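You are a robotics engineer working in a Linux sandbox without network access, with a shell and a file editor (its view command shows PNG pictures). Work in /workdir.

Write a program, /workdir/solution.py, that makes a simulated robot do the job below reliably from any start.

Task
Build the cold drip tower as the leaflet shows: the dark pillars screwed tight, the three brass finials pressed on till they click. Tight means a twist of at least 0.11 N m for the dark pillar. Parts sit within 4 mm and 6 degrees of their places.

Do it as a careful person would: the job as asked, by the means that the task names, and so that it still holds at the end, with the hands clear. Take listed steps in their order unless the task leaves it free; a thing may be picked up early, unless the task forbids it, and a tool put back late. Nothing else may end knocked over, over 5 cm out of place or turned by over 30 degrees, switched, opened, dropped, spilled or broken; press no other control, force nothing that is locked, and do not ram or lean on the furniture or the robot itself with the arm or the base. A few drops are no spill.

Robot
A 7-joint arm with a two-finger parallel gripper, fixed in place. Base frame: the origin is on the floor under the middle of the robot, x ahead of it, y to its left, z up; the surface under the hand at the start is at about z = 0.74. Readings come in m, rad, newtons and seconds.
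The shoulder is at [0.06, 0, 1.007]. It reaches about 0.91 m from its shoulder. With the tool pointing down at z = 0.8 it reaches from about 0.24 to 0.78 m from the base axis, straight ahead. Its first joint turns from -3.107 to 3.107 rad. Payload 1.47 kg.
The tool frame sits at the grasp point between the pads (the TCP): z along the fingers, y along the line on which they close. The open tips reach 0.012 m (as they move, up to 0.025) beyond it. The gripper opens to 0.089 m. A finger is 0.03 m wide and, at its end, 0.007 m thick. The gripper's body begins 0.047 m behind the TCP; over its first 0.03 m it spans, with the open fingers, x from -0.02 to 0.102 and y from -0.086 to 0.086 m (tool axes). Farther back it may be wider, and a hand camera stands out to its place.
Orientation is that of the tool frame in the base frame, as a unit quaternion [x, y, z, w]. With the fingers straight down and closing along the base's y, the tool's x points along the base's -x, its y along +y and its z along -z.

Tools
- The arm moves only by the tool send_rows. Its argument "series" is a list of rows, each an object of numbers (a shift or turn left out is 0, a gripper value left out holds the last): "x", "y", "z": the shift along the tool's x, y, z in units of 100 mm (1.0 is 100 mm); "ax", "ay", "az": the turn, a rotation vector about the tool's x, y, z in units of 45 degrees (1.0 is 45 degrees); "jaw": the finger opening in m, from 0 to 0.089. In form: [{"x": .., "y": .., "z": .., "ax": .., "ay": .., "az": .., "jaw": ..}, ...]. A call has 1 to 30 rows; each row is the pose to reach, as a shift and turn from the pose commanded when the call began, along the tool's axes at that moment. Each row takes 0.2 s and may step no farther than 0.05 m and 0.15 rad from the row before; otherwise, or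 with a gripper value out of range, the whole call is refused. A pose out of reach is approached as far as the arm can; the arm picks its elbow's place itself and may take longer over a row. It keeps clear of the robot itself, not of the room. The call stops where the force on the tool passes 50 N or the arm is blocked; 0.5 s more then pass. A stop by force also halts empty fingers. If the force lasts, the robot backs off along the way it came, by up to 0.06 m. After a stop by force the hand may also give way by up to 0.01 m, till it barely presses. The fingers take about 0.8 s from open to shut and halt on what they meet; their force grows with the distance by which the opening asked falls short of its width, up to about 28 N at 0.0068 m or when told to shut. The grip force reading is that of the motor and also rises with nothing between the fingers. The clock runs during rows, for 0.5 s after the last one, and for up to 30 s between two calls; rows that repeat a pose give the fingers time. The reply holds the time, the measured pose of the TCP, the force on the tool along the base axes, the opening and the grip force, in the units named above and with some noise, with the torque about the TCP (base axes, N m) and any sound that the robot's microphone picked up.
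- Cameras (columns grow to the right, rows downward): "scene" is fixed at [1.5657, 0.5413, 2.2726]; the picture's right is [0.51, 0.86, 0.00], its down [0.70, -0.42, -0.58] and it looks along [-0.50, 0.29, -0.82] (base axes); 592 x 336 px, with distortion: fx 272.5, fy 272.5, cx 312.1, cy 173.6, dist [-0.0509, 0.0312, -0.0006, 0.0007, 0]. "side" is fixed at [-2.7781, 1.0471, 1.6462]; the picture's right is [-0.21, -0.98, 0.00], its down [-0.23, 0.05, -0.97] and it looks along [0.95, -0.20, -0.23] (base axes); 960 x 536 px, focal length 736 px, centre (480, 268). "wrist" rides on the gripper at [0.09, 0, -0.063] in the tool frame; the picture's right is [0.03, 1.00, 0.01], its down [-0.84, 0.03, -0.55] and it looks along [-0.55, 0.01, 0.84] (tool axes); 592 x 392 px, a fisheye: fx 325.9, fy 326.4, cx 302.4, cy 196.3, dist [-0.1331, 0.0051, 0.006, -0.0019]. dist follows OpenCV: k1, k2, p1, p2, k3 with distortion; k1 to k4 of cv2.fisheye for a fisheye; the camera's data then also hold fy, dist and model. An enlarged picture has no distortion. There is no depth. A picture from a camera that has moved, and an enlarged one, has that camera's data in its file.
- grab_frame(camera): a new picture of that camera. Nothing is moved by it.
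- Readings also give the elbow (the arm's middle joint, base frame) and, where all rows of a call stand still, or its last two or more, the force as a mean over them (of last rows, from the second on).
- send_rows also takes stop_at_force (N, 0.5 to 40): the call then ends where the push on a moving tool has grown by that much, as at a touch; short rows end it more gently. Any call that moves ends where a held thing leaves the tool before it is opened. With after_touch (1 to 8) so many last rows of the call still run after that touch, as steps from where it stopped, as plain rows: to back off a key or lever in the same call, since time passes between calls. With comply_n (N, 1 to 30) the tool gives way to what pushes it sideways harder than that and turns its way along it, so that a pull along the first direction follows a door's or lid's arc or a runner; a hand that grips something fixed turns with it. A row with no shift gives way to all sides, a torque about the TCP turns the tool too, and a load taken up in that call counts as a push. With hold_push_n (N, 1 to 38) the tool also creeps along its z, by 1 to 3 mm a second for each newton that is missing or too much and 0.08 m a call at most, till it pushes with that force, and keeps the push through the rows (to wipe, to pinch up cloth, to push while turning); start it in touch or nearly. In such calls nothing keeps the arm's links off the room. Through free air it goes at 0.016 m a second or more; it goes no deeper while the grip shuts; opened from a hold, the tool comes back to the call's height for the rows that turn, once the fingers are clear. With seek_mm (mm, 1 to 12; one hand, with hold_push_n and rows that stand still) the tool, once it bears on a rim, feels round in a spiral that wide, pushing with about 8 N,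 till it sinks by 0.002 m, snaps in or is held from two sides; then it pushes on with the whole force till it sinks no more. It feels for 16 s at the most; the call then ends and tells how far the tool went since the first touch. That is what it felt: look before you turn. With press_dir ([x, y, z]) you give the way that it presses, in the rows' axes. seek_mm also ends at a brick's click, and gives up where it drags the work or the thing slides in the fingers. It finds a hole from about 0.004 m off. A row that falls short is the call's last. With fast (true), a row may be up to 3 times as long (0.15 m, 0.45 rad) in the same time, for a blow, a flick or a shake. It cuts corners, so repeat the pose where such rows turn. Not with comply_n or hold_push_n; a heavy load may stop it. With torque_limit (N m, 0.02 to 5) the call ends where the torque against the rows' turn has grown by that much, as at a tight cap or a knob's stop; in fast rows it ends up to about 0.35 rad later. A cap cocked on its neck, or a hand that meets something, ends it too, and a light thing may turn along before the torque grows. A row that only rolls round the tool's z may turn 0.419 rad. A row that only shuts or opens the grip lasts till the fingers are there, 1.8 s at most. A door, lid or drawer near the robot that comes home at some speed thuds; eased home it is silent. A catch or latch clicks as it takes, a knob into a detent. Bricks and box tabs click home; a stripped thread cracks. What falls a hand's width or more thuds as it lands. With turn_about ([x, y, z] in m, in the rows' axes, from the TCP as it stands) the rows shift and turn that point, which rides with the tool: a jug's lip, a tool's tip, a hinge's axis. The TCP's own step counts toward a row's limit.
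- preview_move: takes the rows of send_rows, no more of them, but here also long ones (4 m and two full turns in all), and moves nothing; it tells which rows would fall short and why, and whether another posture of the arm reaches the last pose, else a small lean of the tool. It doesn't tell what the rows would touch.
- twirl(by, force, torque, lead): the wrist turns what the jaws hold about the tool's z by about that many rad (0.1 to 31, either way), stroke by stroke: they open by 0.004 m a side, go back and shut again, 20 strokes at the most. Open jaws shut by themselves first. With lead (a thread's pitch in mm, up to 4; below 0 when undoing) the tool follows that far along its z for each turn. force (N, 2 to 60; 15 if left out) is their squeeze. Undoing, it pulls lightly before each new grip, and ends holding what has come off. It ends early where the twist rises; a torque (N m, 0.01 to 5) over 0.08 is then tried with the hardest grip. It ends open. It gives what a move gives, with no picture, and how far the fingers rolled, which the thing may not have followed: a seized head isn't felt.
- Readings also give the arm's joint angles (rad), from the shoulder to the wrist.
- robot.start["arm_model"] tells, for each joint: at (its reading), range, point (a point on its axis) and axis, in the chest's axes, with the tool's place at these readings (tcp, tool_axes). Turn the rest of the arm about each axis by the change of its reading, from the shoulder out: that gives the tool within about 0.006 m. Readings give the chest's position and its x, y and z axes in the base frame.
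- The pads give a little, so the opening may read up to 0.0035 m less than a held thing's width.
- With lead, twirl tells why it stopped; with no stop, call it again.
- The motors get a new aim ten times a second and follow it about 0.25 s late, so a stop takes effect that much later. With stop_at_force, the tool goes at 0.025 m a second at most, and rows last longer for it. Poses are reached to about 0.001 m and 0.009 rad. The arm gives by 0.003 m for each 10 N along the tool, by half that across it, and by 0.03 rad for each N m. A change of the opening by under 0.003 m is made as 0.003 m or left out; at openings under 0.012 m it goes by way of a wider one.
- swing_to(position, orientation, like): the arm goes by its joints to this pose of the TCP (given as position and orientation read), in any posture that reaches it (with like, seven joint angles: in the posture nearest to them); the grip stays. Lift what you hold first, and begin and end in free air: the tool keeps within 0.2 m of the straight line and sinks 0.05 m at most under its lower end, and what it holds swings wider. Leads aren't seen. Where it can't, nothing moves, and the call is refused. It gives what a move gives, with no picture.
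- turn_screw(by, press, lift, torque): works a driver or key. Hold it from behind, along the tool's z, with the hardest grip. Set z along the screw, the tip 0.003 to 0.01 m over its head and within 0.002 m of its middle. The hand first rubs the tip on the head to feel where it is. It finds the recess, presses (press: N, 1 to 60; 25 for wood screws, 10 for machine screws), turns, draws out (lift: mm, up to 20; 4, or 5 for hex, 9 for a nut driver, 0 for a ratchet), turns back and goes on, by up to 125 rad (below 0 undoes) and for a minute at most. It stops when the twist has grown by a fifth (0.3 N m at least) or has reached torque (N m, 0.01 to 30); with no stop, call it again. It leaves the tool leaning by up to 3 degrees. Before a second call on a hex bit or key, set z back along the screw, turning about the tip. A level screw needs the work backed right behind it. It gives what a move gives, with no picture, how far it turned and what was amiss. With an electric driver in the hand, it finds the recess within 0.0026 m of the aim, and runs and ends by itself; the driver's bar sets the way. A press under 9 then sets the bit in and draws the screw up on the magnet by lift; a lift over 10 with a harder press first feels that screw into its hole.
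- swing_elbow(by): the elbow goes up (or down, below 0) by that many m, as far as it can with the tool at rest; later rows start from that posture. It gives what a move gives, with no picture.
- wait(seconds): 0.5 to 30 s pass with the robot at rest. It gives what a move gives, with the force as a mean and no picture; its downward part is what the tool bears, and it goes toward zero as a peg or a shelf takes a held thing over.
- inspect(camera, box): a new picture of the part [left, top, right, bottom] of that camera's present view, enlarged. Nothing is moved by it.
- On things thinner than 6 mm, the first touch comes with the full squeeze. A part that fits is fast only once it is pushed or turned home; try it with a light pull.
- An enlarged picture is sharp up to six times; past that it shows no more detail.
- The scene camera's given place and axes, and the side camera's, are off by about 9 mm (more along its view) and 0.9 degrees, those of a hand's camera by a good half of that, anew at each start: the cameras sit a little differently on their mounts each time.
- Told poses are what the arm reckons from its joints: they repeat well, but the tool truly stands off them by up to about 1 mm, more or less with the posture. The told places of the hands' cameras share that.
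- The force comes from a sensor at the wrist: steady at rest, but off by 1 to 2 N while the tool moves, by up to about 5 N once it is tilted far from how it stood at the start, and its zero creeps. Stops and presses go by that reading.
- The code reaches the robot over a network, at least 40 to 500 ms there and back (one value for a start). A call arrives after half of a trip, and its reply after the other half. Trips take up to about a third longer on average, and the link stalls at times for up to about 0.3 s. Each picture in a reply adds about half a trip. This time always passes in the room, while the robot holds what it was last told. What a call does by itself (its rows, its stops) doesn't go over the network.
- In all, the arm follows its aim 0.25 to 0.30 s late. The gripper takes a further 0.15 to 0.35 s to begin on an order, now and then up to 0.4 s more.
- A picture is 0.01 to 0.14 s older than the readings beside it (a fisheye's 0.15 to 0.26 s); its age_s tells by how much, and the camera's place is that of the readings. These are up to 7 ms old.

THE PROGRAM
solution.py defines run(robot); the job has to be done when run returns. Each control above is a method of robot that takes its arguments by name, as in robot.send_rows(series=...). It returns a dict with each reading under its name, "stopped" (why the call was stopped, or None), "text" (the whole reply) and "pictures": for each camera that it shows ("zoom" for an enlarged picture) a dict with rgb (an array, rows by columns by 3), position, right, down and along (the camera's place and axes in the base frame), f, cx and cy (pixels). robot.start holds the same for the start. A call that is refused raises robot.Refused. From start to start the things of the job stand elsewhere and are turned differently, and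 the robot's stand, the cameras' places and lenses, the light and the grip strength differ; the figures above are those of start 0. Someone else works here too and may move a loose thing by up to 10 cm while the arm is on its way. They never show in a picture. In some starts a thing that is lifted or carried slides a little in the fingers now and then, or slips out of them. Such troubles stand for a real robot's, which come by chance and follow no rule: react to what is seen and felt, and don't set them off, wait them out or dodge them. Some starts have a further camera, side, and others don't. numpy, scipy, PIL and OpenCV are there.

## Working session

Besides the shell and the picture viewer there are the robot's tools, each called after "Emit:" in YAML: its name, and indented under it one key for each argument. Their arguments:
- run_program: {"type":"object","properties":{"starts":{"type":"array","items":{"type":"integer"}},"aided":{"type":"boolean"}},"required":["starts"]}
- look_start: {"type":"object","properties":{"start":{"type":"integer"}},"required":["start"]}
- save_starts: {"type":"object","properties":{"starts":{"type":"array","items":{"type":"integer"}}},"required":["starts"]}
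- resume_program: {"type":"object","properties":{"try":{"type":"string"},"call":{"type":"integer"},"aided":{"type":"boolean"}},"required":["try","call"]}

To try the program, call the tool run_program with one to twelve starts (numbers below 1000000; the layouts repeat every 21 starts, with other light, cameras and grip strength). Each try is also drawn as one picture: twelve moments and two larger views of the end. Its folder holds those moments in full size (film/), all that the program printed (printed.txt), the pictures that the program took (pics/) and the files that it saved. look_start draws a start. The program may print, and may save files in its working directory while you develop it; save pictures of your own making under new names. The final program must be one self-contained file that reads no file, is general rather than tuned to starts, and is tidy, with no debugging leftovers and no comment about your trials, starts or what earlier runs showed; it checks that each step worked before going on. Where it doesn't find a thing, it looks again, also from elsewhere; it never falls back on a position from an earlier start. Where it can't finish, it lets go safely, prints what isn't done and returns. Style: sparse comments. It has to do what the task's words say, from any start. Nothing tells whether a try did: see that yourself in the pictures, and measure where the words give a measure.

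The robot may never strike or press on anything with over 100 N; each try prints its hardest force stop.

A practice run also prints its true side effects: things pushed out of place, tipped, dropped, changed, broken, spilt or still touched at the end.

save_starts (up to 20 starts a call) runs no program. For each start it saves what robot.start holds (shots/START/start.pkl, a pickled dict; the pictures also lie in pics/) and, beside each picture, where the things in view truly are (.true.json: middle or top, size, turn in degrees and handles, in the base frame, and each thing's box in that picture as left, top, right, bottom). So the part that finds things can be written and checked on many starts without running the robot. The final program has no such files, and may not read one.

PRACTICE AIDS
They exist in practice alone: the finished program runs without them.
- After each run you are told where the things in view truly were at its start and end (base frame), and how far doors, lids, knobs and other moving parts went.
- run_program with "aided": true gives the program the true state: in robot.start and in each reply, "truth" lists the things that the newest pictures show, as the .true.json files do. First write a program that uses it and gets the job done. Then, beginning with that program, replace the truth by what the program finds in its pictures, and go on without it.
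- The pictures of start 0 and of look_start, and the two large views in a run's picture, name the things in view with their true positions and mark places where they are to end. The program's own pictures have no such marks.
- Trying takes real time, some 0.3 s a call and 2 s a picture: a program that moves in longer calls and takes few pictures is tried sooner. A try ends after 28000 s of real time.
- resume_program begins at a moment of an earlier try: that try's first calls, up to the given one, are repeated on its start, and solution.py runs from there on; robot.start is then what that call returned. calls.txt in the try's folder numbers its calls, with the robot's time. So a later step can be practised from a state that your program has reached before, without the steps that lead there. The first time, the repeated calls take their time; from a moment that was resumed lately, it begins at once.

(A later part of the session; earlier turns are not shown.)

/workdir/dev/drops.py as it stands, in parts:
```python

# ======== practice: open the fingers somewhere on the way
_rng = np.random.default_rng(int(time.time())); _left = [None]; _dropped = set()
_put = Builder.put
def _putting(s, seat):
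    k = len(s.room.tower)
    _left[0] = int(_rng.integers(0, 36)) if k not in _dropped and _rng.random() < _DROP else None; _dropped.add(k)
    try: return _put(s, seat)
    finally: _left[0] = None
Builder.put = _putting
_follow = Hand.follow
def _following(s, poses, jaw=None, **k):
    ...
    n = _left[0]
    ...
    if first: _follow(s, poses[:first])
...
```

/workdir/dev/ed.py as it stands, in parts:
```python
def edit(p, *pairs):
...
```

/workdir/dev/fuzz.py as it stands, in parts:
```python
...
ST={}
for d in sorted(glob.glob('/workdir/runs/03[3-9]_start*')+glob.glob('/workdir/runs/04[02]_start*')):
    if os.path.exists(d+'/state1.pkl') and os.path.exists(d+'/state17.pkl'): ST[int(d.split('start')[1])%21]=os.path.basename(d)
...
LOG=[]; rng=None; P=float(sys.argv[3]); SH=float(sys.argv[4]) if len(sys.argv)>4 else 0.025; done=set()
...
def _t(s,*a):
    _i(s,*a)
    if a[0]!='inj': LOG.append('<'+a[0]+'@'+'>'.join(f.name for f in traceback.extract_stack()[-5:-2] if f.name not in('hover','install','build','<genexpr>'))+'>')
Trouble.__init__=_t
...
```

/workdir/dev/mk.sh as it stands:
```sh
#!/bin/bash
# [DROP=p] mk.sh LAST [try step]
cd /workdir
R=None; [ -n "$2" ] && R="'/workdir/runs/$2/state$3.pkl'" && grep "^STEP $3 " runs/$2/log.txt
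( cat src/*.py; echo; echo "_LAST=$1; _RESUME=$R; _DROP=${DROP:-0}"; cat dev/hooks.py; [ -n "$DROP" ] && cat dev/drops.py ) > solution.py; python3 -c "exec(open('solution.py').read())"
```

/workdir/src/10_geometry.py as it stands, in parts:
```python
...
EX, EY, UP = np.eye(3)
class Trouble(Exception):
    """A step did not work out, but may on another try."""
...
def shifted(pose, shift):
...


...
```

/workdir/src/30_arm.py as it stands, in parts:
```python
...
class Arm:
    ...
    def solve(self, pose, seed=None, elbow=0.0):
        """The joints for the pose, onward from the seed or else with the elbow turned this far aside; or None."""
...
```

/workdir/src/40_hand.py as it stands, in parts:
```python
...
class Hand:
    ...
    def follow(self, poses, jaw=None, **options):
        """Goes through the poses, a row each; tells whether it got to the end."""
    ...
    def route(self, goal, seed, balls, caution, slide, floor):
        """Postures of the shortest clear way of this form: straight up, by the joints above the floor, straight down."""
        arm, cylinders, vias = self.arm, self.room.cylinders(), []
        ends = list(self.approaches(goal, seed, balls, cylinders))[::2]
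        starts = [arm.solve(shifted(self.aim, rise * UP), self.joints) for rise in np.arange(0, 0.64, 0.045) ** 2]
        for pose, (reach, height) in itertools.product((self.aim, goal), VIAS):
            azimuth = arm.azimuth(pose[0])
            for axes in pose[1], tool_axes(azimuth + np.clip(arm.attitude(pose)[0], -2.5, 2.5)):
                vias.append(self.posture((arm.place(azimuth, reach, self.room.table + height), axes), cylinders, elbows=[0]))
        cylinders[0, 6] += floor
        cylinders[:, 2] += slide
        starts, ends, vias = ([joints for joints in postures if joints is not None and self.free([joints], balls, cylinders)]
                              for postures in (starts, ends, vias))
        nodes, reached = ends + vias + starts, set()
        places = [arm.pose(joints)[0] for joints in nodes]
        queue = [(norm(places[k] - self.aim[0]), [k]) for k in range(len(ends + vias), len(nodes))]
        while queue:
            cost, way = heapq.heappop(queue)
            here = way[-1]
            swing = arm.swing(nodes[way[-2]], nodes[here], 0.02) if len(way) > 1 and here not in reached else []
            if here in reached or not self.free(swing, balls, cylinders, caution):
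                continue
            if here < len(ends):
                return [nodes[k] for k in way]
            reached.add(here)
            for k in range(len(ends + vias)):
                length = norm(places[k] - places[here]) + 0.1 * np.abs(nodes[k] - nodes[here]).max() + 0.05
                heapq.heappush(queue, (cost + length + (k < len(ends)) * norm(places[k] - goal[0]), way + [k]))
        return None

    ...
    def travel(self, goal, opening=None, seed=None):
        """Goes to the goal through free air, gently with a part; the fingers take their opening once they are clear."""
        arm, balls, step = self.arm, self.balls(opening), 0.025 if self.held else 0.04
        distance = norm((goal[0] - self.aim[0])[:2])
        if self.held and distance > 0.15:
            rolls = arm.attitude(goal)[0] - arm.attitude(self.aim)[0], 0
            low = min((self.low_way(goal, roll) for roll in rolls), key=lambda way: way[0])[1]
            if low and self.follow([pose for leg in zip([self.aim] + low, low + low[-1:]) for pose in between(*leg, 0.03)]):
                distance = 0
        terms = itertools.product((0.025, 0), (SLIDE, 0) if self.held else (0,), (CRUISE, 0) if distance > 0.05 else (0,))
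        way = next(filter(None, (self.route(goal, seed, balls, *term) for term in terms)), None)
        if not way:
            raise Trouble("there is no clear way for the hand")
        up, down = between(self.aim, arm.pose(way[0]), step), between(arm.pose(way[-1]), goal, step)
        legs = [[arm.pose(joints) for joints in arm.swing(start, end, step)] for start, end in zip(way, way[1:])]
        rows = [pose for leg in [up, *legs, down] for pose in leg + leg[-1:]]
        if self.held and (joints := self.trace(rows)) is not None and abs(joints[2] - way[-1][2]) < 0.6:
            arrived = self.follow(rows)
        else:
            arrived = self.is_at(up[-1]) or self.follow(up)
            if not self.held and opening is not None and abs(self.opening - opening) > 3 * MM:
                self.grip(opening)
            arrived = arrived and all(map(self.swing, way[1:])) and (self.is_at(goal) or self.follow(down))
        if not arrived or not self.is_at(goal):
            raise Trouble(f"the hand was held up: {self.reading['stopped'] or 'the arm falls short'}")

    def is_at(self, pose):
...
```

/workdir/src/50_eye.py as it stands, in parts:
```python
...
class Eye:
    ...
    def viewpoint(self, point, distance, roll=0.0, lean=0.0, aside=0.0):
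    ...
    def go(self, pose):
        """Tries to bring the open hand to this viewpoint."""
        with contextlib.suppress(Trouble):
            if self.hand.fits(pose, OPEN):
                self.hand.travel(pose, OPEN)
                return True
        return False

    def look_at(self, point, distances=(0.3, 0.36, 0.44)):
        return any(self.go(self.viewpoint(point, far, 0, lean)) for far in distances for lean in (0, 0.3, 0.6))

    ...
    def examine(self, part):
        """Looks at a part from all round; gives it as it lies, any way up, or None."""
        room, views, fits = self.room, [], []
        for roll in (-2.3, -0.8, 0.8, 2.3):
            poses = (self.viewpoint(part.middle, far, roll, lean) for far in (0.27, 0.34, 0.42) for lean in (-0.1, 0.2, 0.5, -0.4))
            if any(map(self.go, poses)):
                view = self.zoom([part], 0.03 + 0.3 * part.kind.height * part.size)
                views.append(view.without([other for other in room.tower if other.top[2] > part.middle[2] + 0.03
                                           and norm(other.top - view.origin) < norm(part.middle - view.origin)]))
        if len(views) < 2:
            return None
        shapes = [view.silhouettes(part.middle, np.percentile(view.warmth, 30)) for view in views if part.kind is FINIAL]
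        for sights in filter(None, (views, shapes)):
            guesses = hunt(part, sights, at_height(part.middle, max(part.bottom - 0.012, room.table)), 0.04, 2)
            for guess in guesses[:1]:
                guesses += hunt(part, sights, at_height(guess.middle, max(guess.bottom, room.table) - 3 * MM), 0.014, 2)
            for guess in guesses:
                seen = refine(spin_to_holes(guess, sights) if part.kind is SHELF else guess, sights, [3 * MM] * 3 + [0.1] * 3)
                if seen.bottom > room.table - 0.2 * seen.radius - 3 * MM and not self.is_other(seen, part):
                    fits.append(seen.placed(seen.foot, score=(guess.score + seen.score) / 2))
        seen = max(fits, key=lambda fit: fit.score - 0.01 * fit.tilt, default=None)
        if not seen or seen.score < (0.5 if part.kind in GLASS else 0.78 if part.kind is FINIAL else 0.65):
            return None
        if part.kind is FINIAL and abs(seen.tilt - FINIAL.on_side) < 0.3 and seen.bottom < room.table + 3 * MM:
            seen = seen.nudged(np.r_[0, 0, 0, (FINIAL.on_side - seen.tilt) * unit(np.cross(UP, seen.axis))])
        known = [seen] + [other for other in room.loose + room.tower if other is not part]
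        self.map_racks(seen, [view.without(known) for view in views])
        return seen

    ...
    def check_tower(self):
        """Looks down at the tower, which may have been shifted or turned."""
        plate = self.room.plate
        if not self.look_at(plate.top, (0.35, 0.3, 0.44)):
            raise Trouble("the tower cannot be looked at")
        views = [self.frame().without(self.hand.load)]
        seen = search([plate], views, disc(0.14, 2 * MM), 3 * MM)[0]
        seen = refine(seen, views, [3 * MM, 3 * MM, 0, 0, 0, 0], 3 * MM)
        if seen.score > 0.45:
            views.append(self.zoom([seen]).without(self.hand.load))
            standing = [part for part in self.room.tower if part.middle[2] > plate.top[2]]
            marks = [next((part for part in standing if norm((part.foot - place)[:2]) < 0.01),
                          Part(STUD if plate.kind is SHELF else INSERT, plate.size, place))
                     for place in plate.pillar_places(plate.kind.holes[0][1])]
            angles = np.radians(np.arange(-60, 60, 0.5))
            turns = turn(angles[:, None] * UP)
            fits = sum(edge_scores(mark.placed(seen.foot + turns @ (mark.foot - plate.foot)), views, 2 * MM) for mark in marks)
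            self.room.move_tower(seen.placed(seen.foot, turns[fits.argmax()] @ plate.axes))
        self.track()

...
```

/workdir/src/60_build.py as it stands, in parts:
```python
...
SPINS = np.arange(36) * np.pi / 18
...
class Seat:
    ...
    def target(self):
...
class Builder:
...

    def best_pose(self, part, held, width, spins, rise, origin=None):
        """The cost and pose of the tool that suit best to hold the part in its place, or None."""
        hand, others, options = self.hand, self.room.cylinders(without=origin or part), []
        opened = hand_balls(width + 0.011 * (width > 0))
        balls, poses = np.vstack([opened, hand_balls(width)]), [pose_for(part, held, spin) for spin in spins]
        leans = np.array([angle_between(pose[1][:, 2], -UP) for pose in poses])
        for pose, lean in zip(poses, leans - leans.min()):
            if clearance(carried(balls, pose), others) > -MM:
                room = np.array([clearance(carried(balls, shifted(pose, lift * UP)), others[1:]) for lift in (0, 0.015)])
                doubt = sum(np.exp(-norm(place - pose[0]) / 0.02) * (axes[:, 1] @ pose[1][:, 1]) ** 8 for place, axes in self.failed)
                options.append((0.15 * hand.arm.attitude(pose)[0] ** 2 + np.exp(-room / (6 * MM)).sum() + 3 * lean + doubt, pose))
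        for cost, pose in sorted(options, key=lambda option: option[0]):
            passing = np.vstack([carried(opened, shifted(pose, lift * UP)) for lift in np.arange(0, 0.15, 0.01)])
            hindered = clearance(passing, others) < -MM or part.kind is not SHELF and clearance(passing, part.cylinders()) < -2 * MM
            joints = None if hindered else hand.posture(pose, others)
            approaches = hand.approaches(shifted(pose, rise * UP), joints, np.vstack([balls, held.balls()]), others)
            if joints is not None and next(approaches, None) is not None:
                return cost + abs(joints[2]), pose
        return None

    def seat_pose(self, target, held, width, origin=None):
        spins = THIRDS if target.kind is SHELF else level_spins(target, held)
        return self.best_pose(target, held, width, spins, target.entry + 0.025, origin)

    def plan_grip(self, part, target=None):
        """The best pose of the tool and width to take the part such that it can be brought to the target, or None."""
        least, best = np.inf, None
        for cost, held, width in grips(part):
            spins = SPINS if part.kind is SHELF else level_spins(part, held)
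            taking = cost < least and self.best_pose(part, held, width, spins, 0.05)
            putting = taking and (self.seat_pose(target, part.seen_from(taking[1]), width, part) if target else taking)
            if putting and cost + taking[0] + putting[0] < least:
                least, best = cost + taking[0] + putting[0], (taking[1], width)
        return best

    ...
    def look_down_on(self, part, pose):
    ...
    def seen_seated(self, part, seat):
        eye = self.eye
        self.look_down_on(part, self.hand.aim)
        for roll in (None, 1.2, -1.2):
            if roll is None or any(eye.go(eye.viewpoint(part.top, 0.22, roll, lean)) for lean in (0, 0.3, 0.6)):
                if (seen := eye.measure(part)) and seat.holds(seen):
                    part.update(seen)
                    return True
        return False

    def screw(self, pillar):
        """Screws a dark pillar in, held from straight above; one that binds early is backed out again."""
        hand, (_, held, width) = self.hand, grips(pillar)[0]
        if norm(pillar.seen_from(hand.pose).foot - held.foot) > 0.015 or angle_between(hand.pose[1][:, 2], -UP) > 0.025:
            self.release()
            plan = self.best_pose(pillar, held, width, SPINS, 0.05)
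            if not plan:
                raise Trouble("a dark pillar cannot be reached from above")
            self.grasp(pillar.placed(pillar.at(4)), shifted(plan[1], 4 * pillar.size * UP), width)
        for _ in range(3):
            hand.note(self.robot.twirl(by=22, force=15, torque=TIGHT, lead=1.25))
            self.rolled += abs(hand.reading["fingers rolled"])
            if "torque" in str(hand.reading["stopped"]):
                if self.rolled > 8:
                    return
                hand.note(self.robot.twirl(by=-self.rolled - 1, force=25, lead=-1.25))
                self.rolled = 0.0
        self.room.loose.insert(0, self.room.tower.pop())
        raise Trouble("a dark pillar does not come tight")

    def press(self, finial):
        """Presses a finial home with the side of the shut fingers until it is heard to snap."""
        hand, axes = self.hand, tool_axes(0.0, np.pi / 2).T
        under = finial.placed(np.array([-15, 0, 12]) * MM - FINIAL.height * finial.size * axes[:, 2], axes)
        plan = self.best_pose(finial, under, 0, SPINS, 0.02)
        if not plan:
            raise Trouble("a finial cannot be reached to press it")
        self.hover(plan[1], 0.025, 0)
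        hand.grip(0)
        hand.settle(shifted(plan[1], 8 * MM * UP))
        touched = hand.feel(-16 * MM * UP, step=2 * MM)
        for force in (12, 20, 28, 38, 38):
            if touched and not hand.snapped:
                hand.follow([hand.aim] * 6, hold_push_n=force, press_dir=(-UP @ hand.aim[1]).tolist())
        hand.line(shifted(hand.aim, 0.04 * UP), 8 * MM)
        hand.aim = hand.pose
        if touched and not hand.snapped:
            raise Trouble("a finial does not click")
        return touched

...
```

```bash
cd /workdir && cat dev/ed.py && python3 - <<'E'
exec(open('dev/ed.py').read())
edit('/workdir/dev/fuzz.py',("if a[0]!='inj':","if a[0]!='inj' and not (LOG[-1]=='*measT' and 'not where' in a[0]):"),
 ("glob.glob('/workdir/runs/03[3-9]_start*')","glob.glob('/workdir/runs/03[0-9]_start*')"))
E
export OMP_NUM_THREADS=1 OPENBLAS_NUM_THREADS=1; (timeout 560 python3 dev/fuzz.py 3,24,45,66,11,32,53,74,5,26 - 0.6 > /tmp/f1.txt 2>&1 &  timeout 560 python3 dev/fuzz.py 18,39,60,81,13,34,4,25,15,16 - 0.6 > /tmp/f2.txt 2>&1; wait); cat /tmp/f1.txt /tmp/f2.txt | cut -c1-520
```

```text
def edit(p, *pairs):
    import glob
    p=glob.glob(f'/workdir/src/*{p}.py')[0] if '/' not in p else p
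    s=open(p).read()
    for a,b in pairs:
        if isinstance(a,tuple):
            i=s.index(a[0]); j=s.index(a[1],i) if a[1] else len(s); s=s[:i]+b+s[j:]
        else:
            assert s.count(a)==1,(s.count(a),a); s=s.replace(a,b)
    open(p,'w').write(s)
3 L3 r0.55 s1.04 44s ok 13 *conf <the tower is not where it was@_inst> 
24 L3 r0.57 s1.08 52s ok 13 *conf <the tower is not where it was@_inst> *measT 
45 L3 r0.58 s1.08 55s ok 14 <the brass finial cannot be gripped where it is@_inst>fetch> *conf *measT 
66 L3 r0.60 s1.08 69s STUCK lost for good 10 *conf *measT <there is no clear way for the hand@put>bring> <there is no room for the hand@secure>seen_seated>look_down_on> <there is no clear way for the hand@look_at>go> <there is no clear way for the hand@look_at>go> <there is no clear way for the hand@l|13 *conf *grasp *measF <the brass finial had to be laid anew@_inst>fetch> *measT |16 *grasp *measT *measF <the glass globe is not in its place@_inst> SHORT@release |17 *conf *measF <the globe cover is not in its place
11 L11 r0.51 s1.03 42s ok 12 *conf <the tower is not where it was@_inst> *measT 
32 L11 r0.51 s1.08 45s ok 
53 L11 r0.50 s1.03 41s ok 
74 L11 r0.54 s1.07 49s ok 8 *conf <there is no room for the hand@pick>_grasp>grasp> *grasp *measT *measF 
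5 L5 r0.57 s0.92 52s ok 
26 L5 r0.54 s0.98 56s ok 8 <the brass finial cannot be gripped where it is@fetch>clear_the_way> *grasp *measF 
18 L18 r0.47 s0.96 47s ok 3 <there is no room for the hand@pick>_grasp>grasp> *grasp 
39 L18 r0.48 s0.93 45s STUCK lost for good 3 <there is no room for the hand@pick>_grasp>grasp> *grasp *grasp *measF |15 *grasp <there is no brass drip cup where one seemed to be@_inst>fetch> SEEK 
60 L18 r0.48 s0.96 43s STUCK lost for good 15 *conf <there is no brass drip cup where one seemed to be@_inst>fetch> *measF SEEK 
81 L18 r0.49 s0.92 53s ok 1 <there is no room for the hand@pick>_grasp>grasp> *grasp <there is no room for the hand@pick>_grasp>grasp> *measF 
13 L13 r0.53 s1.04 55s ok 8 *conf <there is no room for the hand@pick>_grasp>grasp> *grasp *measF |10 *conf *grasp <there is no room for the hand@pick>_grasp>grasp> *measT *measF 
34 L13 r0.49 s1.08 41s ok 12 *conf <the tower is not where it was@_inst> 
4 L4 r0.54 s1.05 46s ok 9 *conf *grasp <there is no room for the hand@pick>_grasp>grasp> 
25 L4 r0.52 s1.00 43s ok 
15 L15 r0.37 s1.08 7s STUCK lost for good 1 <the brass finial had to be laid anew@fetch>clear_the_way> *measF *measT |4 SEEK 
16 L16 r0.39 s0.97 36s ok 13 <the tower is not where it was@_inst> *measT 
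```

```bash
cd /workdir && python3 - <<'E'
exec(open('dev/ed.py').read())
edit('hand',
 ("(self.is_at(goal) or self.follow(down))","(self.is_at(goal) or self.follow(down + [goal]))"),
 ("starts = [arm.solve(shifted(self.aim, rise * UP), self.joints) for rise in np.arange(0, 0.64, 0.045) ** 2]",
  "starts = [arm.solve(shifted(self.aim, rise * UP), self.joints) for rise in np.arange(0, 0.64, 0.045) ** 2] + [self.joints]"))
edit('eye',
 ("for far in distances for lean in (0, 0.3, 0.6))","for far in distances for lean in (0, 0.3, 0.6, 0.9))"),
 ("""        for roll in (-2.3, -0.8, 0.8, 2.3):
            poses = (self.viewpoint(part.middle, far, roll, lean) for far in (0.27, 0.34, 0.42) for lean in (-0.1, 0.2, 0.5, -0.4))
            if any(map(self.go, poses)):
""","""        around = [(roll, (-0.1, 0.2, 0.5, -0.4), 4) for roll in (-2.3, -0.8, 0.8, 2.3)]
        afar = [(roll, (0.7, 0.9, 1.1, 1.3), 3) for roll in (0.8, -0.8, 0.3, -0.3)]
        for roll, leans, enough in around + afar:
            poses = (self.viewpoint(part.middle, far, roll, lean) for far in (0.27, 0.34, 0.42) for lean in leans)
            if len(views) < enough and any(map(self.go, poses)):
"""),
 ("""            raise Trouble("the tower cannot be looked at")
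""","""            return
"""))
edit('build',
 ("""        self.look_down_on(part, self.hand.aim)
        for roll in (None, 1.2, -1.2):
            if roll is None or any(eye.go(eye.viewpoint(part.top, 0.22, roll, lean)) for lean in (0, 0.3, 0.6)):
""","""        with contextlib.suppress(Trouble):
            self.look_down_on(part, self.hand.aim)
        for roll in (None, 1.2, -1.2, 0):
            if roll is None or any(eye.go(eye.viewpoint(part.top, 0.22, roll, lean)) for lean in (0, 0.3, 0.6, 0.9, 1.2)):
"""),
 ("def best_pose(self, part, held, width, spins, rise, origin=None):","def best_pose(self, part, held, width, spins, origin=None, rise=0.07):"),
 ("spins, target.entry + 0.025, origin)","spins, origin)"),
 ("self.best_pose(part, held, width, spins, 0.05)","self.best_pose(part, held, width, spins)"),
 ("self.best_pose(pillar, held, width, SPINS, 0.05)","self.best_pose(pillar, held, width, SPINS)"),
 ("self.best_pose(finial, under, 0, SPINS, 0.02)","self.best_pose(finial, under, 0, SPINS, rise=0.02)"))
E
export OMP_NUM_THREADS=1 OPENBLAS_NUM_THREADS=1; (timeout 560 python3 dev/fuzz.py 3,24,45,66,11,74,5,26 - 0.6 > /tmp/f1.txt 2>&1 &  timeout 560 python3 dev/fuzz.py 18,39,60,81,13,34,4,25,15,16 - 0.6 > /tmp/f2.txt 2>&1; wait); cat /tmp/f1.txt /tmp/f2.txt | cut -c1-520
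```

```text
3 L3 r0.55 s1.04 49s ok 13 *conf <the tower is not where it was@_inst> 
24 L3 r0.57 s1.08 58s ok 13 *conf <the tower is not where it was@_inst> *measT 
45 L3 r0.58 s1.08 60s ok 14 <the brass finial cannot be gripped where it is@_inst>fetch> *conf *measT 
66 L3 r0.60 s1.08 60s ok 13 *grasp *measF <the brass finial had to be laid anew@_inst>fetch> 
11 L11 r0.51 s1.03 44s ok 12 *conf <the tower is not where it was@_inst> *measT 
74 L11 r0.54 s1.07 51s ok 
5 L5 r0.57 s0.92 49s ok 1 *conf <the glass globe had to be laid anew@fetch>clear_the_way> *measF *measT 
26 L5 r0.54 s0.98 57s ok 8 <the brass finial cannot be gripped where it is@fetch>clear_the_way> *grasp *measF 
18 L18 r0.47 s0.96 49s ok 
39 L18 r0.48 s0.93 51s ok 
60 L18 r0.48 s0.96 59s ok 
81 L18 r0.49 s0.92 46s ok 
13 L13 r0.53 s1.04 47s ok 
34 L13 r0.49 s1.08 43s ok 12 *conf <the tower is not where it was@_inst> 
4 L4 r0.54 s1.05 48s ok 
25 L4 r0.52 s1.00 44s ok 
15 L15 r0.37 s1.08 7s STUCK lost for good 1 <the brass finial had to be laid anew@fetch>clear_the_way> *measF *measT |4 SEEK 
16 L16 r0.39 s0.97 36s ok 13 <the tower is not where it was@_inst> *measT 
```

```bash
cd /workdir && for r in runs/*_start15 runs/*_start57 runs/*_start36; do [ -f $r/log.txt ] && echo $r $(grep -c "^STEP" $r/log.txt) && grep "stock" $r/log.txt | grep -v "^#" | cut -c1-700; done; export OMP_NUM_THREADS=1 OPENBLAS_NUM_THREADS=1; (python3 dev/fuzz.py 100 142 0.3 0.035 > /tmp/f1.txt 2>&1 &  python3 dev/fuzz.py 142 184 0.3 0.035 > /tmp/f2.txt 2>&1; wait); cat /tmp/f1.txt /tmp/f2.txt | grep -v "s ok $" | cut -c1-400
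```

```text
< truncated: earlier output is in /tmp/bash_jobs.1000/9909e8a5b6d9/stdout >
328.0,217.0]'), ('basket', 0.76, '[357.0,-331.0]'), ('cover', 0.77, '[411.0,432.0]'), ('globe', 0.66, '[268.0,398.0]'), ('carafe', 0.84, '[267.0,-40.0]'), ('cup', 0.67, '[581.0,-341.0]'), ('tube', 0.59, '[340.0,-234.0]'), ('pale', 0.71, '[666.0,-128.0]'), ('pale', 0.64, '[641.0,-247.0]'), ('pale', 0.59, '[654.0,-193.0]'), ('finial', 0.77, '[429.0,548.0]'), ('finial', 0.73, '[275.0,509.0]'), ('finial', 0.71, '[566.0,493.0]'), ('dark', 0.13, '[674.0,-151.0]')]
  stock [('shelf', 0.8, '[513.0,273.0]'), ('shelf', 0.79, '[328.0,217.0]'), ('basket', 0.76, '[357.0,-331.0]'), ('cover', 0.77, '[411.0,432.0]'), ('globe', 0.66, '[268.0,398.0]'), ('carafe', 0.84, '[267.0,-40.0]'), ('cup', 0.67, '[581.0,-341.0]'), ('tube', 0.59, '[340.0,-234.0]'), ('pale', 0.71, '[666.0,-128.0]'), ('pale', 0.64, '[641.0,-247.0]'), ('pale', 0.59, '[654.0,-193.0]'), ('finial', 0.77, '[429.0,548.0]'), ('finial', 0.73, '[275.0,509.0]'), ('finial', 0.71, '[566.0,493.0]'), ('dark', 0.15, '[515.0,27.0]')]
runs/021_start15 14
  stock [('shelf', 0.8, '[513.0,273.0]'), ('shelf', 0.78, '[328.0,217.0]'), ('basket', 0.76, '[357.0,-331.0]'), ('cover', 0.78, '[411.0,432.0]'), ('globe', 0.66, '[268.0,398.0]'), ('carafe', 0.85, '[267.0,-40.0]'), ('cup', 0.58, '[577.0,-342.0]'), ('tube', 0.59, '[341.0,-234.0]'), ('dark', 0.77, '[612.0,-126.0]'), ('dark', 0.76, '[575.0,-250.0]'), ('dark', 0.76, '[593.0,-188.0]'), ('pale', 0.7, '[666.0,-128.0]'), ('pale', 0.64, '[641.0,-246.0]'), ('pale', 0.62, '[655.0,-193.0]'), ('finial', 0.76, '[429.0,548.0]'), ('finial', 0.72, '[275.0,509.0]'), ('finial', 0.7, '[566.0,493.0]')]
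runs/022_start15 1
  stock [('shelf', 0.8, '[512.0,273.0]'), ('shelf', 0.79, '[328.0,217.0]'), ('basket', 0.74, '[357.0,-332.0]'), ('cover', 0.76, '[410.0,432.0]'), ('globe', 0.66, '[268.0,398.0]'), ('carafe', 0.78, '[267.0,-40.0]'), ('cup', 0.64, '[581.0,-342.0]'), ('tube', 0.57, '[340.0,-234.0]'), ('dark', 0.75, '[612.0,-126.0]'), ('dark', 0.72, '[575.0,-250.0]'), ('dark', 0.7, '[594.0,-188.0]'), ('pale', 0.66, '[666.0,-129.0]'), ('pale', 0.59, '[642.0,-247.0]'), ('pale', 0.57, '[655.0,-194.0]'), ('finial', 0.81, '[429.0,548.0]'), ('finial', 0.75, '[567.0,492.0]'), ('finial', 0.75, '[275.0,509.0]')]
runs/023_start15 16
  stock [('shelf', 0.78, '[513.0,273.0]'), ('shelf', 0.75, '[328.0,218.0]'), ('basket', 0.77, '[357.0,-331.0]'), ('cover', 0.77, '[411.0,432.0]'), ('globe', 0.62, '[268.0,399.0]'), ('carafe', 0.79, '[267.0,-39.0]'), ('cup', 0.63, '[577.0,-340.0]'), ('tube', 0.57, '[341.0,-233.0]'), ('dark', 0.77, '[612.0,-126.0]'), ('dark', 0.75, '[575.0,-250.0]'), ('dark', 0.74, '[593.0,-188.0]'), ('pale', 0.63, '[641.0,-247.0]'), ('pale', 0.59, '[655.0,-194.0]'), ('pale', 0.5, '[666.0,-128.0]'), ('finial', 0.81, '[431.0,548.0]'), ('finial', 0.77, '[568.0,492.0]'), ('finial', 0.65, '[275.0,510.0]')]
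runs/026_start15 15
  stock [('shelf', 0.78, '[328.0,217.0]'), ('shelf', 0.77, '[513.0,273.0]'), ('basket', 0.76, '[357.0,-331.0]'), ('cover', 0.76, '[410.0,432.0]'), ('globe', 0.6, '[268.0,398.0]'), ('carafe', 0.81, '[268.0,-40.0]'), ('tube', 0.58, '[341.0,-234.0]'), ('dark', 0.77, '[612.0,-126.0]'), ('dark', 0.76, '[575.0,-250.0]'), ('dark', 0.75, '[593.0,-188.0]'), ('cup', 0.65, '[581.0,-342.0]'), ('pale', 0.68, '[666.0,-128.0]'), ('pale', 0.64, '[642.0,-247.0]'), ('pale', 0.58, '[655.0,-194.0]'), ('finial', 0.79, '[567.0,492.0]'), ('finial', 0.77, '[429.0,548.0]'), ('finial', 0.68, '[275.0,509.0]')]
runs/032_start57 17
  stock [('shelf', 0.81, '[328.0,217.0]'), ('shelf', 0.76, '[513.0,273.0]'), ('basket', 0.79, '[357.0,-330.0]'), ('cover', 0.79, '[411.0,432.0]'), ('globe', 0.67, '[268.0,398.0]'), ('tube', 0.62, '[340.0,-233.0]'), ('dark', 0.78, '[612.0,-126.0]'), ('dark', 0.76, '[574.0,-250.0]'), ('dark', 0.75, '[593.0,-188.0]'), ('cup', 0.61, '[581.0,-341.0]'), ('pale', 0.7, '[666.0,-128.0]'), ('pale', 0.64, '[641.0,-247.0]'), ('pale', 0.59, '[655.0,-194.0]'), ('finial', 0.84, '[430.0,548.0]'), ('finial', 0.82, '[568.0,490.0]'), ('finial', 0.78, '[275.0,509.0]')]
Still running in the background as job /tmp/bash_jobs.1000/9909e8a5b6d9 (pid 13159).
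```

```bash
sleep 560; wc -l /tmp/f1.txt /tmp/f2.txt
```

```text
  42 /tmp/f1.txt
  42 /tmp/f2.txt
  84 total
```

```bash
cd /workdir; cat /tmp/f1.txt /tmp/f2.txt | sed 's/ *\*[a-zA-Z]*//g; s/@[^ ]*>/>/g; s/the //g; s/brass //g' | grep -v "s ok *$" | cut -c1-260
```

```text
102 L18 r0.46 s0.94 40s ok 3 <there is no room for hand> 
103 L19 r0.44 s1.08 39s ok 13 <finial had to be laid anew> 
104 L20 r0.52 s0.95 36s ok 1 <finial had to be laid anew> |8 <finial cannot be gripped where it is> 
105 L0 r0.48 s0.94 31s ok 8 <finial cannot be gripped where it is> 
107 L2 r0.40 s1.02 35s ok 1 <finial had to be laid anew> 
110 L5 r0.57 s0.94 42s ok 1 <glass globe had to be laid anew> 
111 L6 r0.50 s0.94 34s ok 13 <finial had to be laid anew> 
113 L8 r0.45 s1.03 30s ok 13 <tower is not where it was> 
116 L11 r0.50 s1.06 38s ok 13 <tower is not where it was> 
119 L14 r0.49 s1.07 39s ok 1 <finial had to be laid anew> |14 <finial cannot be gripped where it is> <finial cannot be gripped where it is> 
120 L15 r0.39 s1.08 5s STUCK lost for good 4 SEEK 
121 L16 r0.41 s0.97 34s ok 1 <finial had to be laid anew> 
125 L20 r0.52 s0.92 34s ok 1 <finial had to be laid anew> 
128 L2 r0.41 s0.99 32s ok 13 <tower is not where it was> 
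129 L3 r0.56 s1.08 43s ok 12 <finial had to be laid anew> |13 <finial had to be laid anew> 
131 L5 r0.56 s0.92 44s ok 8 <glass globe had to be laid anew> |14 <finial had to be laid anew> 
132 L6 r0.54 s0.95 43s ok 12 <finial had to be laid anew> |13 <finial had to be laid anew> 
137 L11 r0.55 s1.06 48s ok 8 <finial cannot be gripped where it is> 
140 L14 r0.47 s1.06 38s ok 1 <finial had to be laid anew> 
141 L15 r0.38 s1.08 7s STUCK lost for good 1 <finial had to be laid anew> |4 SEEK 
142 L16 r0.39 s0.98 34s ok 1 <finial had to be laid anew> 
146 L20 r0.50 s0.99 39s ok 1 <finial had to be laid anew> |13 <tower is not where it was> |14 <finial had to be laid anew> 
148 L1 r0.51 s0.93 41s ok 8 <there is no clear way for hand> <there is no clear way for hand> |13 <finial had to be laid anew> 
153 L6 r0.56 s0.92 40s ok 1 <finial had to be laid anew> 
155 L8 r0.48 s1.01 37s ok 13 <tower is not where it was> 
158 L11 r0.55 s1.08 45s ok 8 <finial cannot be gripped where it is> <finial had to be laid anew> 
159 L12 r0.47 s1.08 35s ok 14 <tower is not where it was> 
161 L14 r0.45 s1.06 38s ok 1 <finial had to be laid anew> 
162 L15 r0.33 s1.03 5s STUCK lost for good 4 SEEK 
167 L20 r0.48 s0.98 31s ok 1 <finial had to be laid anew> 
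170 L2 r0.42 s1.00 33s ok 1 <finial had to be laid anew> 
171 L3 r0.56 s1.08 44s ok 13 <finial had to be laid anew> 
173 L5 r0.53 s0.94 36s ok 13 <tower is not where it was> 
174 L6 r0.57 s0.92 61s ok 8 <finial cannot be gripped where it is> <finial cannot be gripped where it is> <finial cannot be gripped where it is> <finial cannot be gripped where it is@fet|13 <finial cannot be gripped where it is> |14 <finial cannot be gripped w
179 L11 r0.55 s1.08 48s ok 8 <finial cannot be gripped where it is> <finial cannot be gripped where it is> |12 <finial had to be laid anew> 
182 L14 r0.44 s1.07 36s ok 1 <finial had to be laid anew> 
183 L15 r0.40 s1.08 6s STUCK lost for good 4 SEEK 
```

```bash
cd /workdir && dev/mk.sh 20 && echo built
```

```text
built
```

Emit:
run_program:
  starts: [87,89,90,74,81,76,88,78]
  aided: true

```text
start 87: the program ran to its end; ended at 1329 s after 604 calls; force stops 0; side effects: none; picture: runs/043_start87/film.png
truly, at the start (base frame, m): tower base middle [0.601, 0.194, 0.768], turned -63.0 degrees; glass carafe middle [0.488, -0.094, 0.799], turned -4.0 degrees; round shelf middle [0.305, 0.271, 0.77], turned -87.0 degrees; round shelf middle [0.477, 0.362, 0.77], turned -7.0 degrees; glass tube middle [0.357, 0.091, 0.795], turned -173.0 degrees; coffee basket middle [0.485, 0.112, 0.787], turned 30.0 degrees; pale pillar middle [0.723, 0.03, 0.852], turned -143.0 degrees; pale pillar middle [0.74, -0.003, 0.852], turned 57.0 degrees; pale pillar middle [0.807, -0.063, 0.852], turned -152.0 degrees; brass drip cup middle [0.82, -0.137, 0.802], turned -23.0 degrees; glass globe middle [0.093, 0.408, 0.805], turned 148.0 degrees; globe cover middle [0.249, 0.524, 0.767], turned 25.0 degrees; dark pillar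 middle [0.658, 0.01, 0.836], turned -87.0 degrees; dark pillar middle [0.699, -0.04, 0.836], turned -20.0 degrees; dark pillar middle [0.74, -0.091, 0.836], turned -122.0 degrees; brass finial middle [0.179, 0.394, 0.759], turned -60.0 degrees
truly, at the end (base frame, m): tower base middle [0.601, 0.195, 0.768], turned -63.0 degrees; glass carafe middle [0.6, 0.195, 0.829], turned 36.0 degrees; round shelf middle [0.6, 0.194, 0.901], turned -63.0 degrees; round shelf middle [0.6, 0.195, 1.052], turned 57.0 degrees; glass tube middle [0.6, 0.195, 0.94], turned -174.0 degrees; coffee basket middle [0.599, 0.194, 0.959], turned 161.0 degrees; pale pillar middle [0.541, 0.233, 0.988], turned -53.0 degrees; pale pillar middle [0.597, 0.123, 0.988], turned 67.0 degrees; pale pillar middle [0.664, 0.227, 0.988], turned -121.0 degrees; brass drip cup middle [0.601, 0.194, 1.048], turned 7.0 degrees; glass globe middle [0.6, 0.194, 1.117], turned 79.0 degrees; globe cover middle [0.6, 0.194, 1.181], turned -49.0 degrees; dark pillar middle [0.664, 0.227, 0.845], turned -60.0 degrees; dark pillar middle [0.597, 0.124, 0.845], turned -64.0 degrees; dark pillar middle [0.541, 0.234, 0.845], turned -107.0 degrees; brass finial middle [0.541, 0.233, 1.071], turned 156.0 degrees
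The tower is built.

start 89: the program ran to its end; ended at 1891 s after 950 calls; force stops 0; side effects: none; picture: runs/043_start89/film.png
truly, at the start (base frame, m): tower base middle [0.441, 0.398, 0.754], turned -36.0 degrees; glass carafe middle [0.081, 0.667, 0.782], turned 51.0 degrees; round shelf middle [0.169, 0.45, 0.757], turned -130.0 degrees; round shelf middle [0.298, 0.607, 0.757], turned 1.0 degrees; glass tube middle [0.49, 0.009, 0.778], turned 147.0 degrees; coffee basket middle [0.358, 0.225, 0.771], turned 121.0 degrees; pale pillar middle [0.543, 0.19, 0.829], turned -169.0 degrees; pale pillar middle [0.573, 0.169, 0.829], turned -137.0 degrees; pale pillar middle [0.653, 0.112, 0.829], turned 64.0 degrees; brass drip cup middle [0.695, 0.077, 0.785], turned 117.0 degrees; glass globe middle [0.64, 0.453, 0.787], turned 54.0 degrees; globe cover middle [-0.03, 0.697, 0.753], turned -144.0 degrees; dark pillar middle [0.507, 0.125, 0.815], turned 53.0 degrees; dark pillar middle [0.56, 0.103, 0.815], turned -51.0 degrees; dark pillar middle [0.613, 0.08, 0.815], turned -96.0 degrees; pillar board middle [0.611, 0.112, 0.765], turned -23.0 degrees
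truly, at the end (base frame, m): tower base middle [0.441, 0.398, 0.754], turned -37.0 degrees; glass carafe middle [0.44, 0.397, 0.809], turned 11.0 degrees; round shelf middle [0.441, 0.398, 1.007], turned -157.0 degrees; round shelf middle [0.441, 0.397, 0.873], turned -37.0 degrees; glass tube middle [0.442, 0.398, 0.907], turned 66.0 degrees; coffee basket middle [0.441, 0.398, 0.924], turned 160.0 degrees; pale pillar middle [0.378, 0.406, 0.95], turned -89.0 degrees; pale pillar middle [0.466, 0.34, 0.95], turned -118.0 degrees; pale pillar middle [0.479, 0.448, 0.95], turned 98.0 degrees; brass drip cup middle [0.442, 0.398, 1.003], turned 156.0 degrees; glass globe middle [0.442, 0.398, 1.064], turned 60.0 degrees; globe cover middle [0.443, 0.399, 1.121], turned 160.0 degrees; dark pillar middle [0.466, 0.34, 0.822], turned -115.0 degrees; dark pillar middle [0.479, 0.449, 0.823], turned 136.0 degrees; dark pillar middle [0.378, 0.405, 0.823], turned 102.0 degrees; brass finial middle [0.479, 0.448, 1.024], turned 149.0 degrees
The tower is built.

start 90: the program ran to its end; ended at 1212 s after 616 calls; force stops 0; side effects: none; picture: runs/043_start90/film.png
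truly, at the start (base frame, m): tower base middle [0.361, 0.442, 0.762], turned -8.0 degrees; glass carafe middle [0.535, 0.06, 0.788], turned -112.0 degrees; round shelf middle [0.054, 0.451, 0.765], turned 84.0 degrees; round shelf middle [0.198, 0.595, 0.764], turned 9.0 degrees; glass tube middle [0.152, 0.303, 0.785], turned -23.0 degrees; coffee basket middle [0.43, 0.163, 0.778], turned -35.0 degrees; pale pillar middle [0.578, 0.368, 0.834], turned -121.0 degrees; pale pillar middle [0.618, 0.324, 0.834], turned 134.0 degrees; pale pillar middle [0.657, 0.272, 0.834], turned -6.0 degrees; brass drip cup middle [0.674, 0.215, 0.791], turned -77.0 degrees; glass globe middle [-0.151, 0.582, 0.793], turned -27.0 degrees; globe cover middle [-0.025, 0.76, 0.761], turned 102.0 degrees; dark pillar middle [0.542, 0.348, 0.82], turned -10.0 degrees; dark pillar middle [0.575, 0.303, 0.82], turned -125.0 degrees; dark pillar middle [0.608, 0.258, 0.82], turned 177.0 degrees; brass finial middle [0.074, 0.721, 0.754], turned 92.0 degrees
truly, at the end (base frame, m): tower base middle [0.36, 0.442, 0.762], turned -9.0 degrees; glass carafe middle [0.36, 0.442, 0.814], turned -46.0 degrees; round shelf middle [0.36, 0.441, 1.006], turned 111.0 degrees; round shelf middle [0.36, 0.441, 0.876], turned -8.0 degrees; glass tube middle [0.36, 0.442, 0.909], turned -33.0 degrees; coffee basket middle [0.36, 0.442, 0.925], turned -8.0 degrees; pale pillar middle [0.304, 0.419, 0.951], turned -81.0 degrees; pale pillar middle [0.408, 0.403, 0.951], turned 155.0 degrees; pale pillar middle [0.369, 0.502, 0.951], turned 53.0 degrees; brass drip cup middle [0.674, 0.215, 0.791], turned -77.0 degrees; glass globe middle [-0.151, 0.582, 0.793], turned -27.0 degrees; globe cover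 middle [-0.025, 0.76, 0.761], turned 102.0 degrees; dark pillar middle [0.37, 0.502, 0.828], turned -124.0 degrees; dark pillar middle [0.303, 0.419, 0.828], turned 72.0 degrees; dark pillar middle [0.408, 0.403, 0.828], turned 24.0 degrees; brass finial middle [0.369, 0.502, 1.022], turned -176.0 degrees
Stopped: the place of the brass finial is out of reach. Not done: brass finial, brass finial, brass drip cup, glass globe, globe cover.

start 74: the program ran to its end; ended at 1590 s after 654 calls; force stops 0; side effects: none; picture: runs/043_start74/film.png
truly, at the start (base frame, m): tower base middle [0.566, -0.137, 0.754], turned 113.0 degrees; glass carafe middle [0.361, -0.426, 0.785], turned 58.0 degrees; round shelf middle [0.411, 0.156, 0.755], turned 75.0 degrees; round shelf middle [0.597, 0.115, 0.754], turned -52.0 degrees; glass tube middle [0.362, 0.373, 0.781], turned 6.0 degrees; coffee basket middle [0.341, -0.054, 0.773], turned 6.0 degrees; pale pillar middle [0.633, -0.305, 0.837], turned -41.0 degrees; pale pillar middle [0.63, -0.347, 0.837], turned 69.0 degrees; pale pillar middle [0.597, -0.412, 0.837], turned -106.0 degrees; brass drip cup middle [0.537, -0.499, 0.788], turned 101.0 degrees; glass globe middle [0.369, -0.222, 0.791], turned -5.0 degrees; globe cover middle [0.467, 0.306, 0.753], turned -98.0 degrees; dark pillar middle [0.567, -0.286, 0.822], turned 32.0 degrees; dark pillar middle [0.549, -0.347, 0.822], turned 71.0 degrees; dark pillar middle [0.53, -0.408, 0.822], turned 38.0 degrees; brass finial middle [0.709, 0.369, 0.746], turned 158.0 degrees
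truly, at the end (base frame, m): tower base middle [0.566, -0.138, 0.754], turned 113.0 degrees; glass carafe middle [0.565, -0.137, 0.815], turned 128.0 degrees; round shelf middle [0.566, -0.138, 0.886], turned -8.0 degrees; round shelf middle [0.566, -0.138, 1.035], turned -128.0 degrees; glass tube middle [0.566, -0.138, 0.924], turned -64.0 degrees; coffee basket middle [0.566, -0.138, 0.943], turned -18.0 degrees; pale pillar middle [0.501, -0.165, 0.972], turned -31.0 degrees; pale pillar middle [0.575, -0.068, 0.972], turned 149.0 degrees; pale pillar middle [0.622, -0.181, 0.972], turned -66.0 degrees; brass drip cup middle [0.567, -0.139, 1.031], turned 121.0 degrees; glass globe middle [0.567, -0.139, 1.099], turned 21.0 degrees; globe cover middle [0.567, -0.139, 1.163], turned -157.0 degrees; dark pillar middle [0.501, -0.165, 0.83], turned 16.0 degrees; dark pillar middle [0.575, -0.068, 0.83], turned 159.0 degrees; dark pillar middle [0.622, -0.18, 0.83], turned 72.0 degrees; brass finial middle [0.575, -0.068, 1.054], turned 93.0 degrees
The tower is built.

start 81: the program ran to its end; ended at 1471 s after 613 calls; force stops 0; side effects: none; picture: runs/043_start81/film.png
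truly, at the start (base frame, m): tower base middle [0.496, -0.208, 0.753], turned -99.0 degrees; glass carafe middle [0.566, 0.158, 0.78], turned -82.0 degrees; round shelf middle [0.387, 0.01, 0.756], turned 160.0 degrees; round shelf middle [0.592, -0.011, 0.754], turned -40.0 degrees; glass tube middle [0.311, -0.232, 0.776], turned -138.0 degrees; coffee basket middle [0.294, -0.323, 0.769], turned 161.0 degrees; pale pillar middle [0.523, -0.451, 0.826], turned -148.0 degrees; pale pillar middle [0.528, -0.535, 0.826], turned 87.0 degrees; pale pillar middle [0.555, -0.553, 0.826], turned 15.0 degrees; brass drip cup middle [0.566, -0.652, 0.782], turned -69.0 degrees; glass globe middle [0.306, -0.582, 0.785], turned -174.0 degrees; globe cover middle [0.367, 0.179, 0.752], turned 124.0 degrees; dark pillar middle [0.466, -0.493, 0.812], turned 172.0 degrees; dark pillar middle [0.488, -0.544, 0.812], turned -111.0 degrees; dark pillar middle [0.511, -0.595, 0.812], turned -61.0 degrees; brass finial middle [0.426, 0.128, 0.745], turned -17.0 degrees
truly, at the end (base frame, m): tower base middle [0.496, -0.208, 0.753], turned -99.0 degrees; glass carafe middle [0.496, -0.208, 0.806], turned -112.0 degrees; round shelf middle [0.495, -0.208, 0.868], turned 141.0 degrees; round shelf middle [0.495, -0.208, 0.998], turned -99.0 degrees; glass tube middle [0.496, -0.208, 0.901], turned -119.0 degrees; coffee basket middle [0.495, -0.208, 0.917], turned -167.0 degrees; pale pillar middle [0.556, -0.217, 0.943], turned -128.0 degrees; pale pillar middle [0.474, -0.151, 0.943], turned 97.0 degrees; pale pillar middle [0.457, -0.256, 0.943], turned 35.0 degrees; brass drip cup middle [0.495, -0.208, 0.994], turned -48.0 degrees; glass globe middle [0.496, -0.208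, 1.053], turned -133.0 degrees; globe cover middle [0.495, -0.208, 1.109], turned 71.0 degrees; dark pillar middle [0.474, -0.151, 0.819], turned 87.0 degrees; dark pillar middle [0.457, -0.256, 0.819], turned 74.0 degrees; dark pillar middle [0.556, -0.218, 0.819], turned 131.0 degrees; brass finial middle [0.474, -0.151, 1.014], turned 171.0 degrees
The tower is built.

start 76: the program ran to its end; ended at 1645 s after 744 calls; force stops 0; side effects: none; picture: runs/043_start76/film.png
truly, at the start (base frame, m): tower base middle [0.573, -0.08, 0.766], turned 99.0 degrees; glass carafe middle [0.35, 0.312, 0.797], turned -156.0 degrees; round shelf middle [0.386, 0.13, 0.765], turned -71.0 degrees; round shelf middle [0.586, 0.132, 0.765], turned -42.0 degrees; glass tube middle [0.334, -0.442, 0.793], turned -34.0 degrees; coffee basket middle [0.354, -0.217, 0.785], turned -115.0 degrees; pale pillar middle [0.692, -0.314, 0.85], turned -1.0 degrees; pale pillar middle [0.675, -0.372, 0.85], turned -161.0 degrees; pale pillar middle [0.646, -0.414, 0.85], turned 176.0 degrees; brass drip cup middle [0.601, -0.49, 0.8], turned -22.0 degrees; glass globe middle [0.466, -0.288, 0.803], turned 11.0 degrees; globe cover middle [0.544, 0.382, 0.765], turned -31.0 degrees; dark pillar middle [0.652, -0.277, 0.834], turned -147.0 degrees; dark pillar middle [0.628, -0.337, 0.834], turned -154.0 degrees; dark pillar middle [0.603, -0.397, 0.834], turned 109.0 degrees; brass finial middle [0.65, 0.324, 0.757], turned 3.0 degrees
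truly, at the end (base frame, m): tower base middle [0.572, -0.08, 0.766], turned 99.0 degrees; glass carafe middle [0.572, -0.08, 0.827], turned 164.0 degrees; round shelf middle [0.573, -0.08, 0.9], turned -141.0 degrees; round shelf middle [0.573, -0.081, 1.051], turned -21.0 degrees; glass tube middle [0.573, -0.08, 0.938], turned 15.0 degrees; coffee basket middle [0.573, -0.08, 0.957], turned -76.0 degrees; pale pillar middle [0.618, -0.136, 0.987], turned 28.0 degrees; pale pillar middle [0.598, -0.014, 0.987], turned -101.0 degrees; pale pillar middle [0.502, -0.091, 0.987], turned -154.0 degrees; brass drip cup middle [0.573, -0.082, 1.047], turned 8.0 degrees; glass globe middle [0.572, -0.081, 1.115], turned 45.0 degrees; globe cover middle [0.571, -0.081, 1.18], turned -85.0 degrees; dark pillar middle [0.502, -0.091, 0.843], turned -111.0 degrees; dark pillar middle [0.598, -0.014, 0.843], turned -122.0 degrees; dark pillar middle [0.617, -0.136, 0.843], turned 151.0 degrees; brass finial middle [0.618, -0.136, 1.07], turned -146.0 degrees
The tower is built.

start 88: the program ran to its end; ended at 1378 s after 656 calls; force stops 0; side effects: none; picture: runs/043_start88/film.png
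truly, at the start (base frame, m): tower base middle [0.506, -0.263, 0.755], turned 7.0 degrees; glass carafe middle [0.391, 0.196, 0.784], turned -43.0 degrees; round shelf middle [0.398, 0.047, 0.755], turned 85.0 degrees; round shelf middle [0.583, 0.018, 0.755], turned -46.0 degrees; glass tube middle [0.293, -0.418, 0.781], turned 32.0 degrees; coffee basket middle [0.343, -0.546, 0.773], turned 101.0 degrees; pale pillar middle [0.478, -0.435, 0.836], turned 74.0 degrees; pale pillar middle [0.468, -0.498, 0.836], turned -112.0 degrees; pale pillar middle [0.465, -0.585, 0.836], turned -137.0 degrees; brass drip cup middle [0.442, -0.657, 0.787], turned -124.0 degrees; glass globe middle [0.311, -0.208, 0.79], turned -88.0 degrees; globe cover middle [0.563, 0.291, 0.754], turned 32.0 degrees; dark pillar middle [0.426, -0.446, 0.82], turned -173.0 degrees; dark pillar middle [0.421, -0.509, 0.82], turned -55.0 degrees; dark pillar middle [0.417, -0.571, 0.82], turned -171.0 degrees; brass finial middle [0.478, 0.252, 0.746], turned -119.0 degrees
truly, at the end (base frame, m): tower base middle [0.505, -0.263, 0.755], turned 7.0 degrees; glass carafe middle [0.505, -0.263, 0.813], turned -93.0 degrees; round shelf middle [0.505, -0.262, 0.883], turned 7.0 degrees; round shelf middle [0.505, -0.262, 1.029], turned -113.0 degrees; glass tube middle [0.505, -0.262, 0.92], turned 7.0 degrees; coffee basket middle [0.506, -0.263, 0.939], turned 133.0 degrees; pale pillar middle [0.568, -0.29, 0.967], turned 104.0 degrees; pale pillar middle [0.45, -0.304, 0.967], turned -102.0 degrees; pale pillar middle [0.497, -0.194, 0.967], turned -97.0 degrees; brass drip cup middle [0.505, -0.263, 1.025], turned -105.0 degrees; glass globe middle [0.505, -0.263, 1.091], turned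 -66.0 degrees; globe cover middle [0.505, -0.263, 1.154], turned -27.0 degrees; dark pillar middle [0.497, -0.195, 0.829], turned -178.0 degrees; dark pillar middle [0.569, -0.29, 0.829], turned -103.0 degrees; dark pillar middle [0.45, -0.304, 0.829], turned 168.0 degrees; brass finial middle [0.497, -0.194, 1.047], turned 147.0 degrees
The tower is built.

start 78: the program ran to its end; ended at 1476 s after 686 calls; force stops 0; side effects: none; picture: runs/043_start78/film.png
truly, at the start (base frame, m): tower base middle [0.423, 0.02, 0.763], turned -89.0 degrees; glass carafe middle [0.265, -0.04, 0.794], turned -40.0 degrees; round shelf middle [0.328, 0.217, 0.763], turned -61.0 degrees; round shelf middle [0.512, 0.272, 0.763], turned -38.0 degrees; glass tube middle [0.339, -0.233, 0.79], turned 39.0 degrees; coffee basket middle [0.356, -0.33, 0.782], turned -150.0 degrees; pale pillar middle [0.666, -0.128, 0.847], turned 100.0 degrees; pale pillar middle [0.654, -0.194, 0.847], turned -168.0 degrees; pale pillar middle [0.641, -0.247, 0.847], turned -137.0 degrees; brass drip cup middle [0.58, -0.341, 0.797], turned -106.0 degrees; glass globe middle [0.268, 0.398, 0.799], turned -79.0 degrees; globe cover middle [0.41, 0.431, 0.762], turned 151.0 degrees; dark pillar middle [0.611, -0.126, 0.831], turned -110.0 degrees; dark pillar middle [0.592, -0.188, 0.831], turned -36.0 degrees; dark pillar middle [0.574, -0.25, 0.831], turned -58.0 degrees; brass finial middle [0.566, 0.491, 0.754], turned -43.0 degrees
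truly, at the end (base frame, m): tower base middle [0.422, 0.021, 0.763], turned -89.0 degrees; glass carafe middle [0.423, 0.02, 0.824], turned 7.0 degrees; round shelf middle [0.422, 0.02, 1.046], turned -89.0 degrees; round shelf middle [0.423, 0.021, 0.896], turned -89.0 degrees; glass tube middle [0.424, 0.02, 0.934], turned 79.0 degrees; coffee basket middle [0.424, 0.021, 0.953], turned -105.0 degrees; pale pillar middle [0.493, 0.022, 0.982], turned 140.0 degrees; pale pillar middle [0.388, -0.042, 0.982], turned -158.0 degrees; pale pillar middle [0.385, 0.081, 0.982], turned -47.0 degrees; brass drip cup middle [0.423, 0.02, 1.042], turned -75.0 degrees; glass globe middle [0.423, 0.02, 1.11], turned -132.0 degrees; globe cover middle [0.423, 0.019, 1.175], turned 111.0 degrees; dark pillar middle [0.388, -0.042, 0.839], turned -45.0 degrees; dark pillar middle [0.493, 0.022, 0.839], turned 3.0 degrees; dark pillar middle [0.386, 0.081, 0.839], turned 36.0 degrees; brass finial middle [0.385, 0.081, 1.065], turned 150.0 degrees
The tower is built.
```

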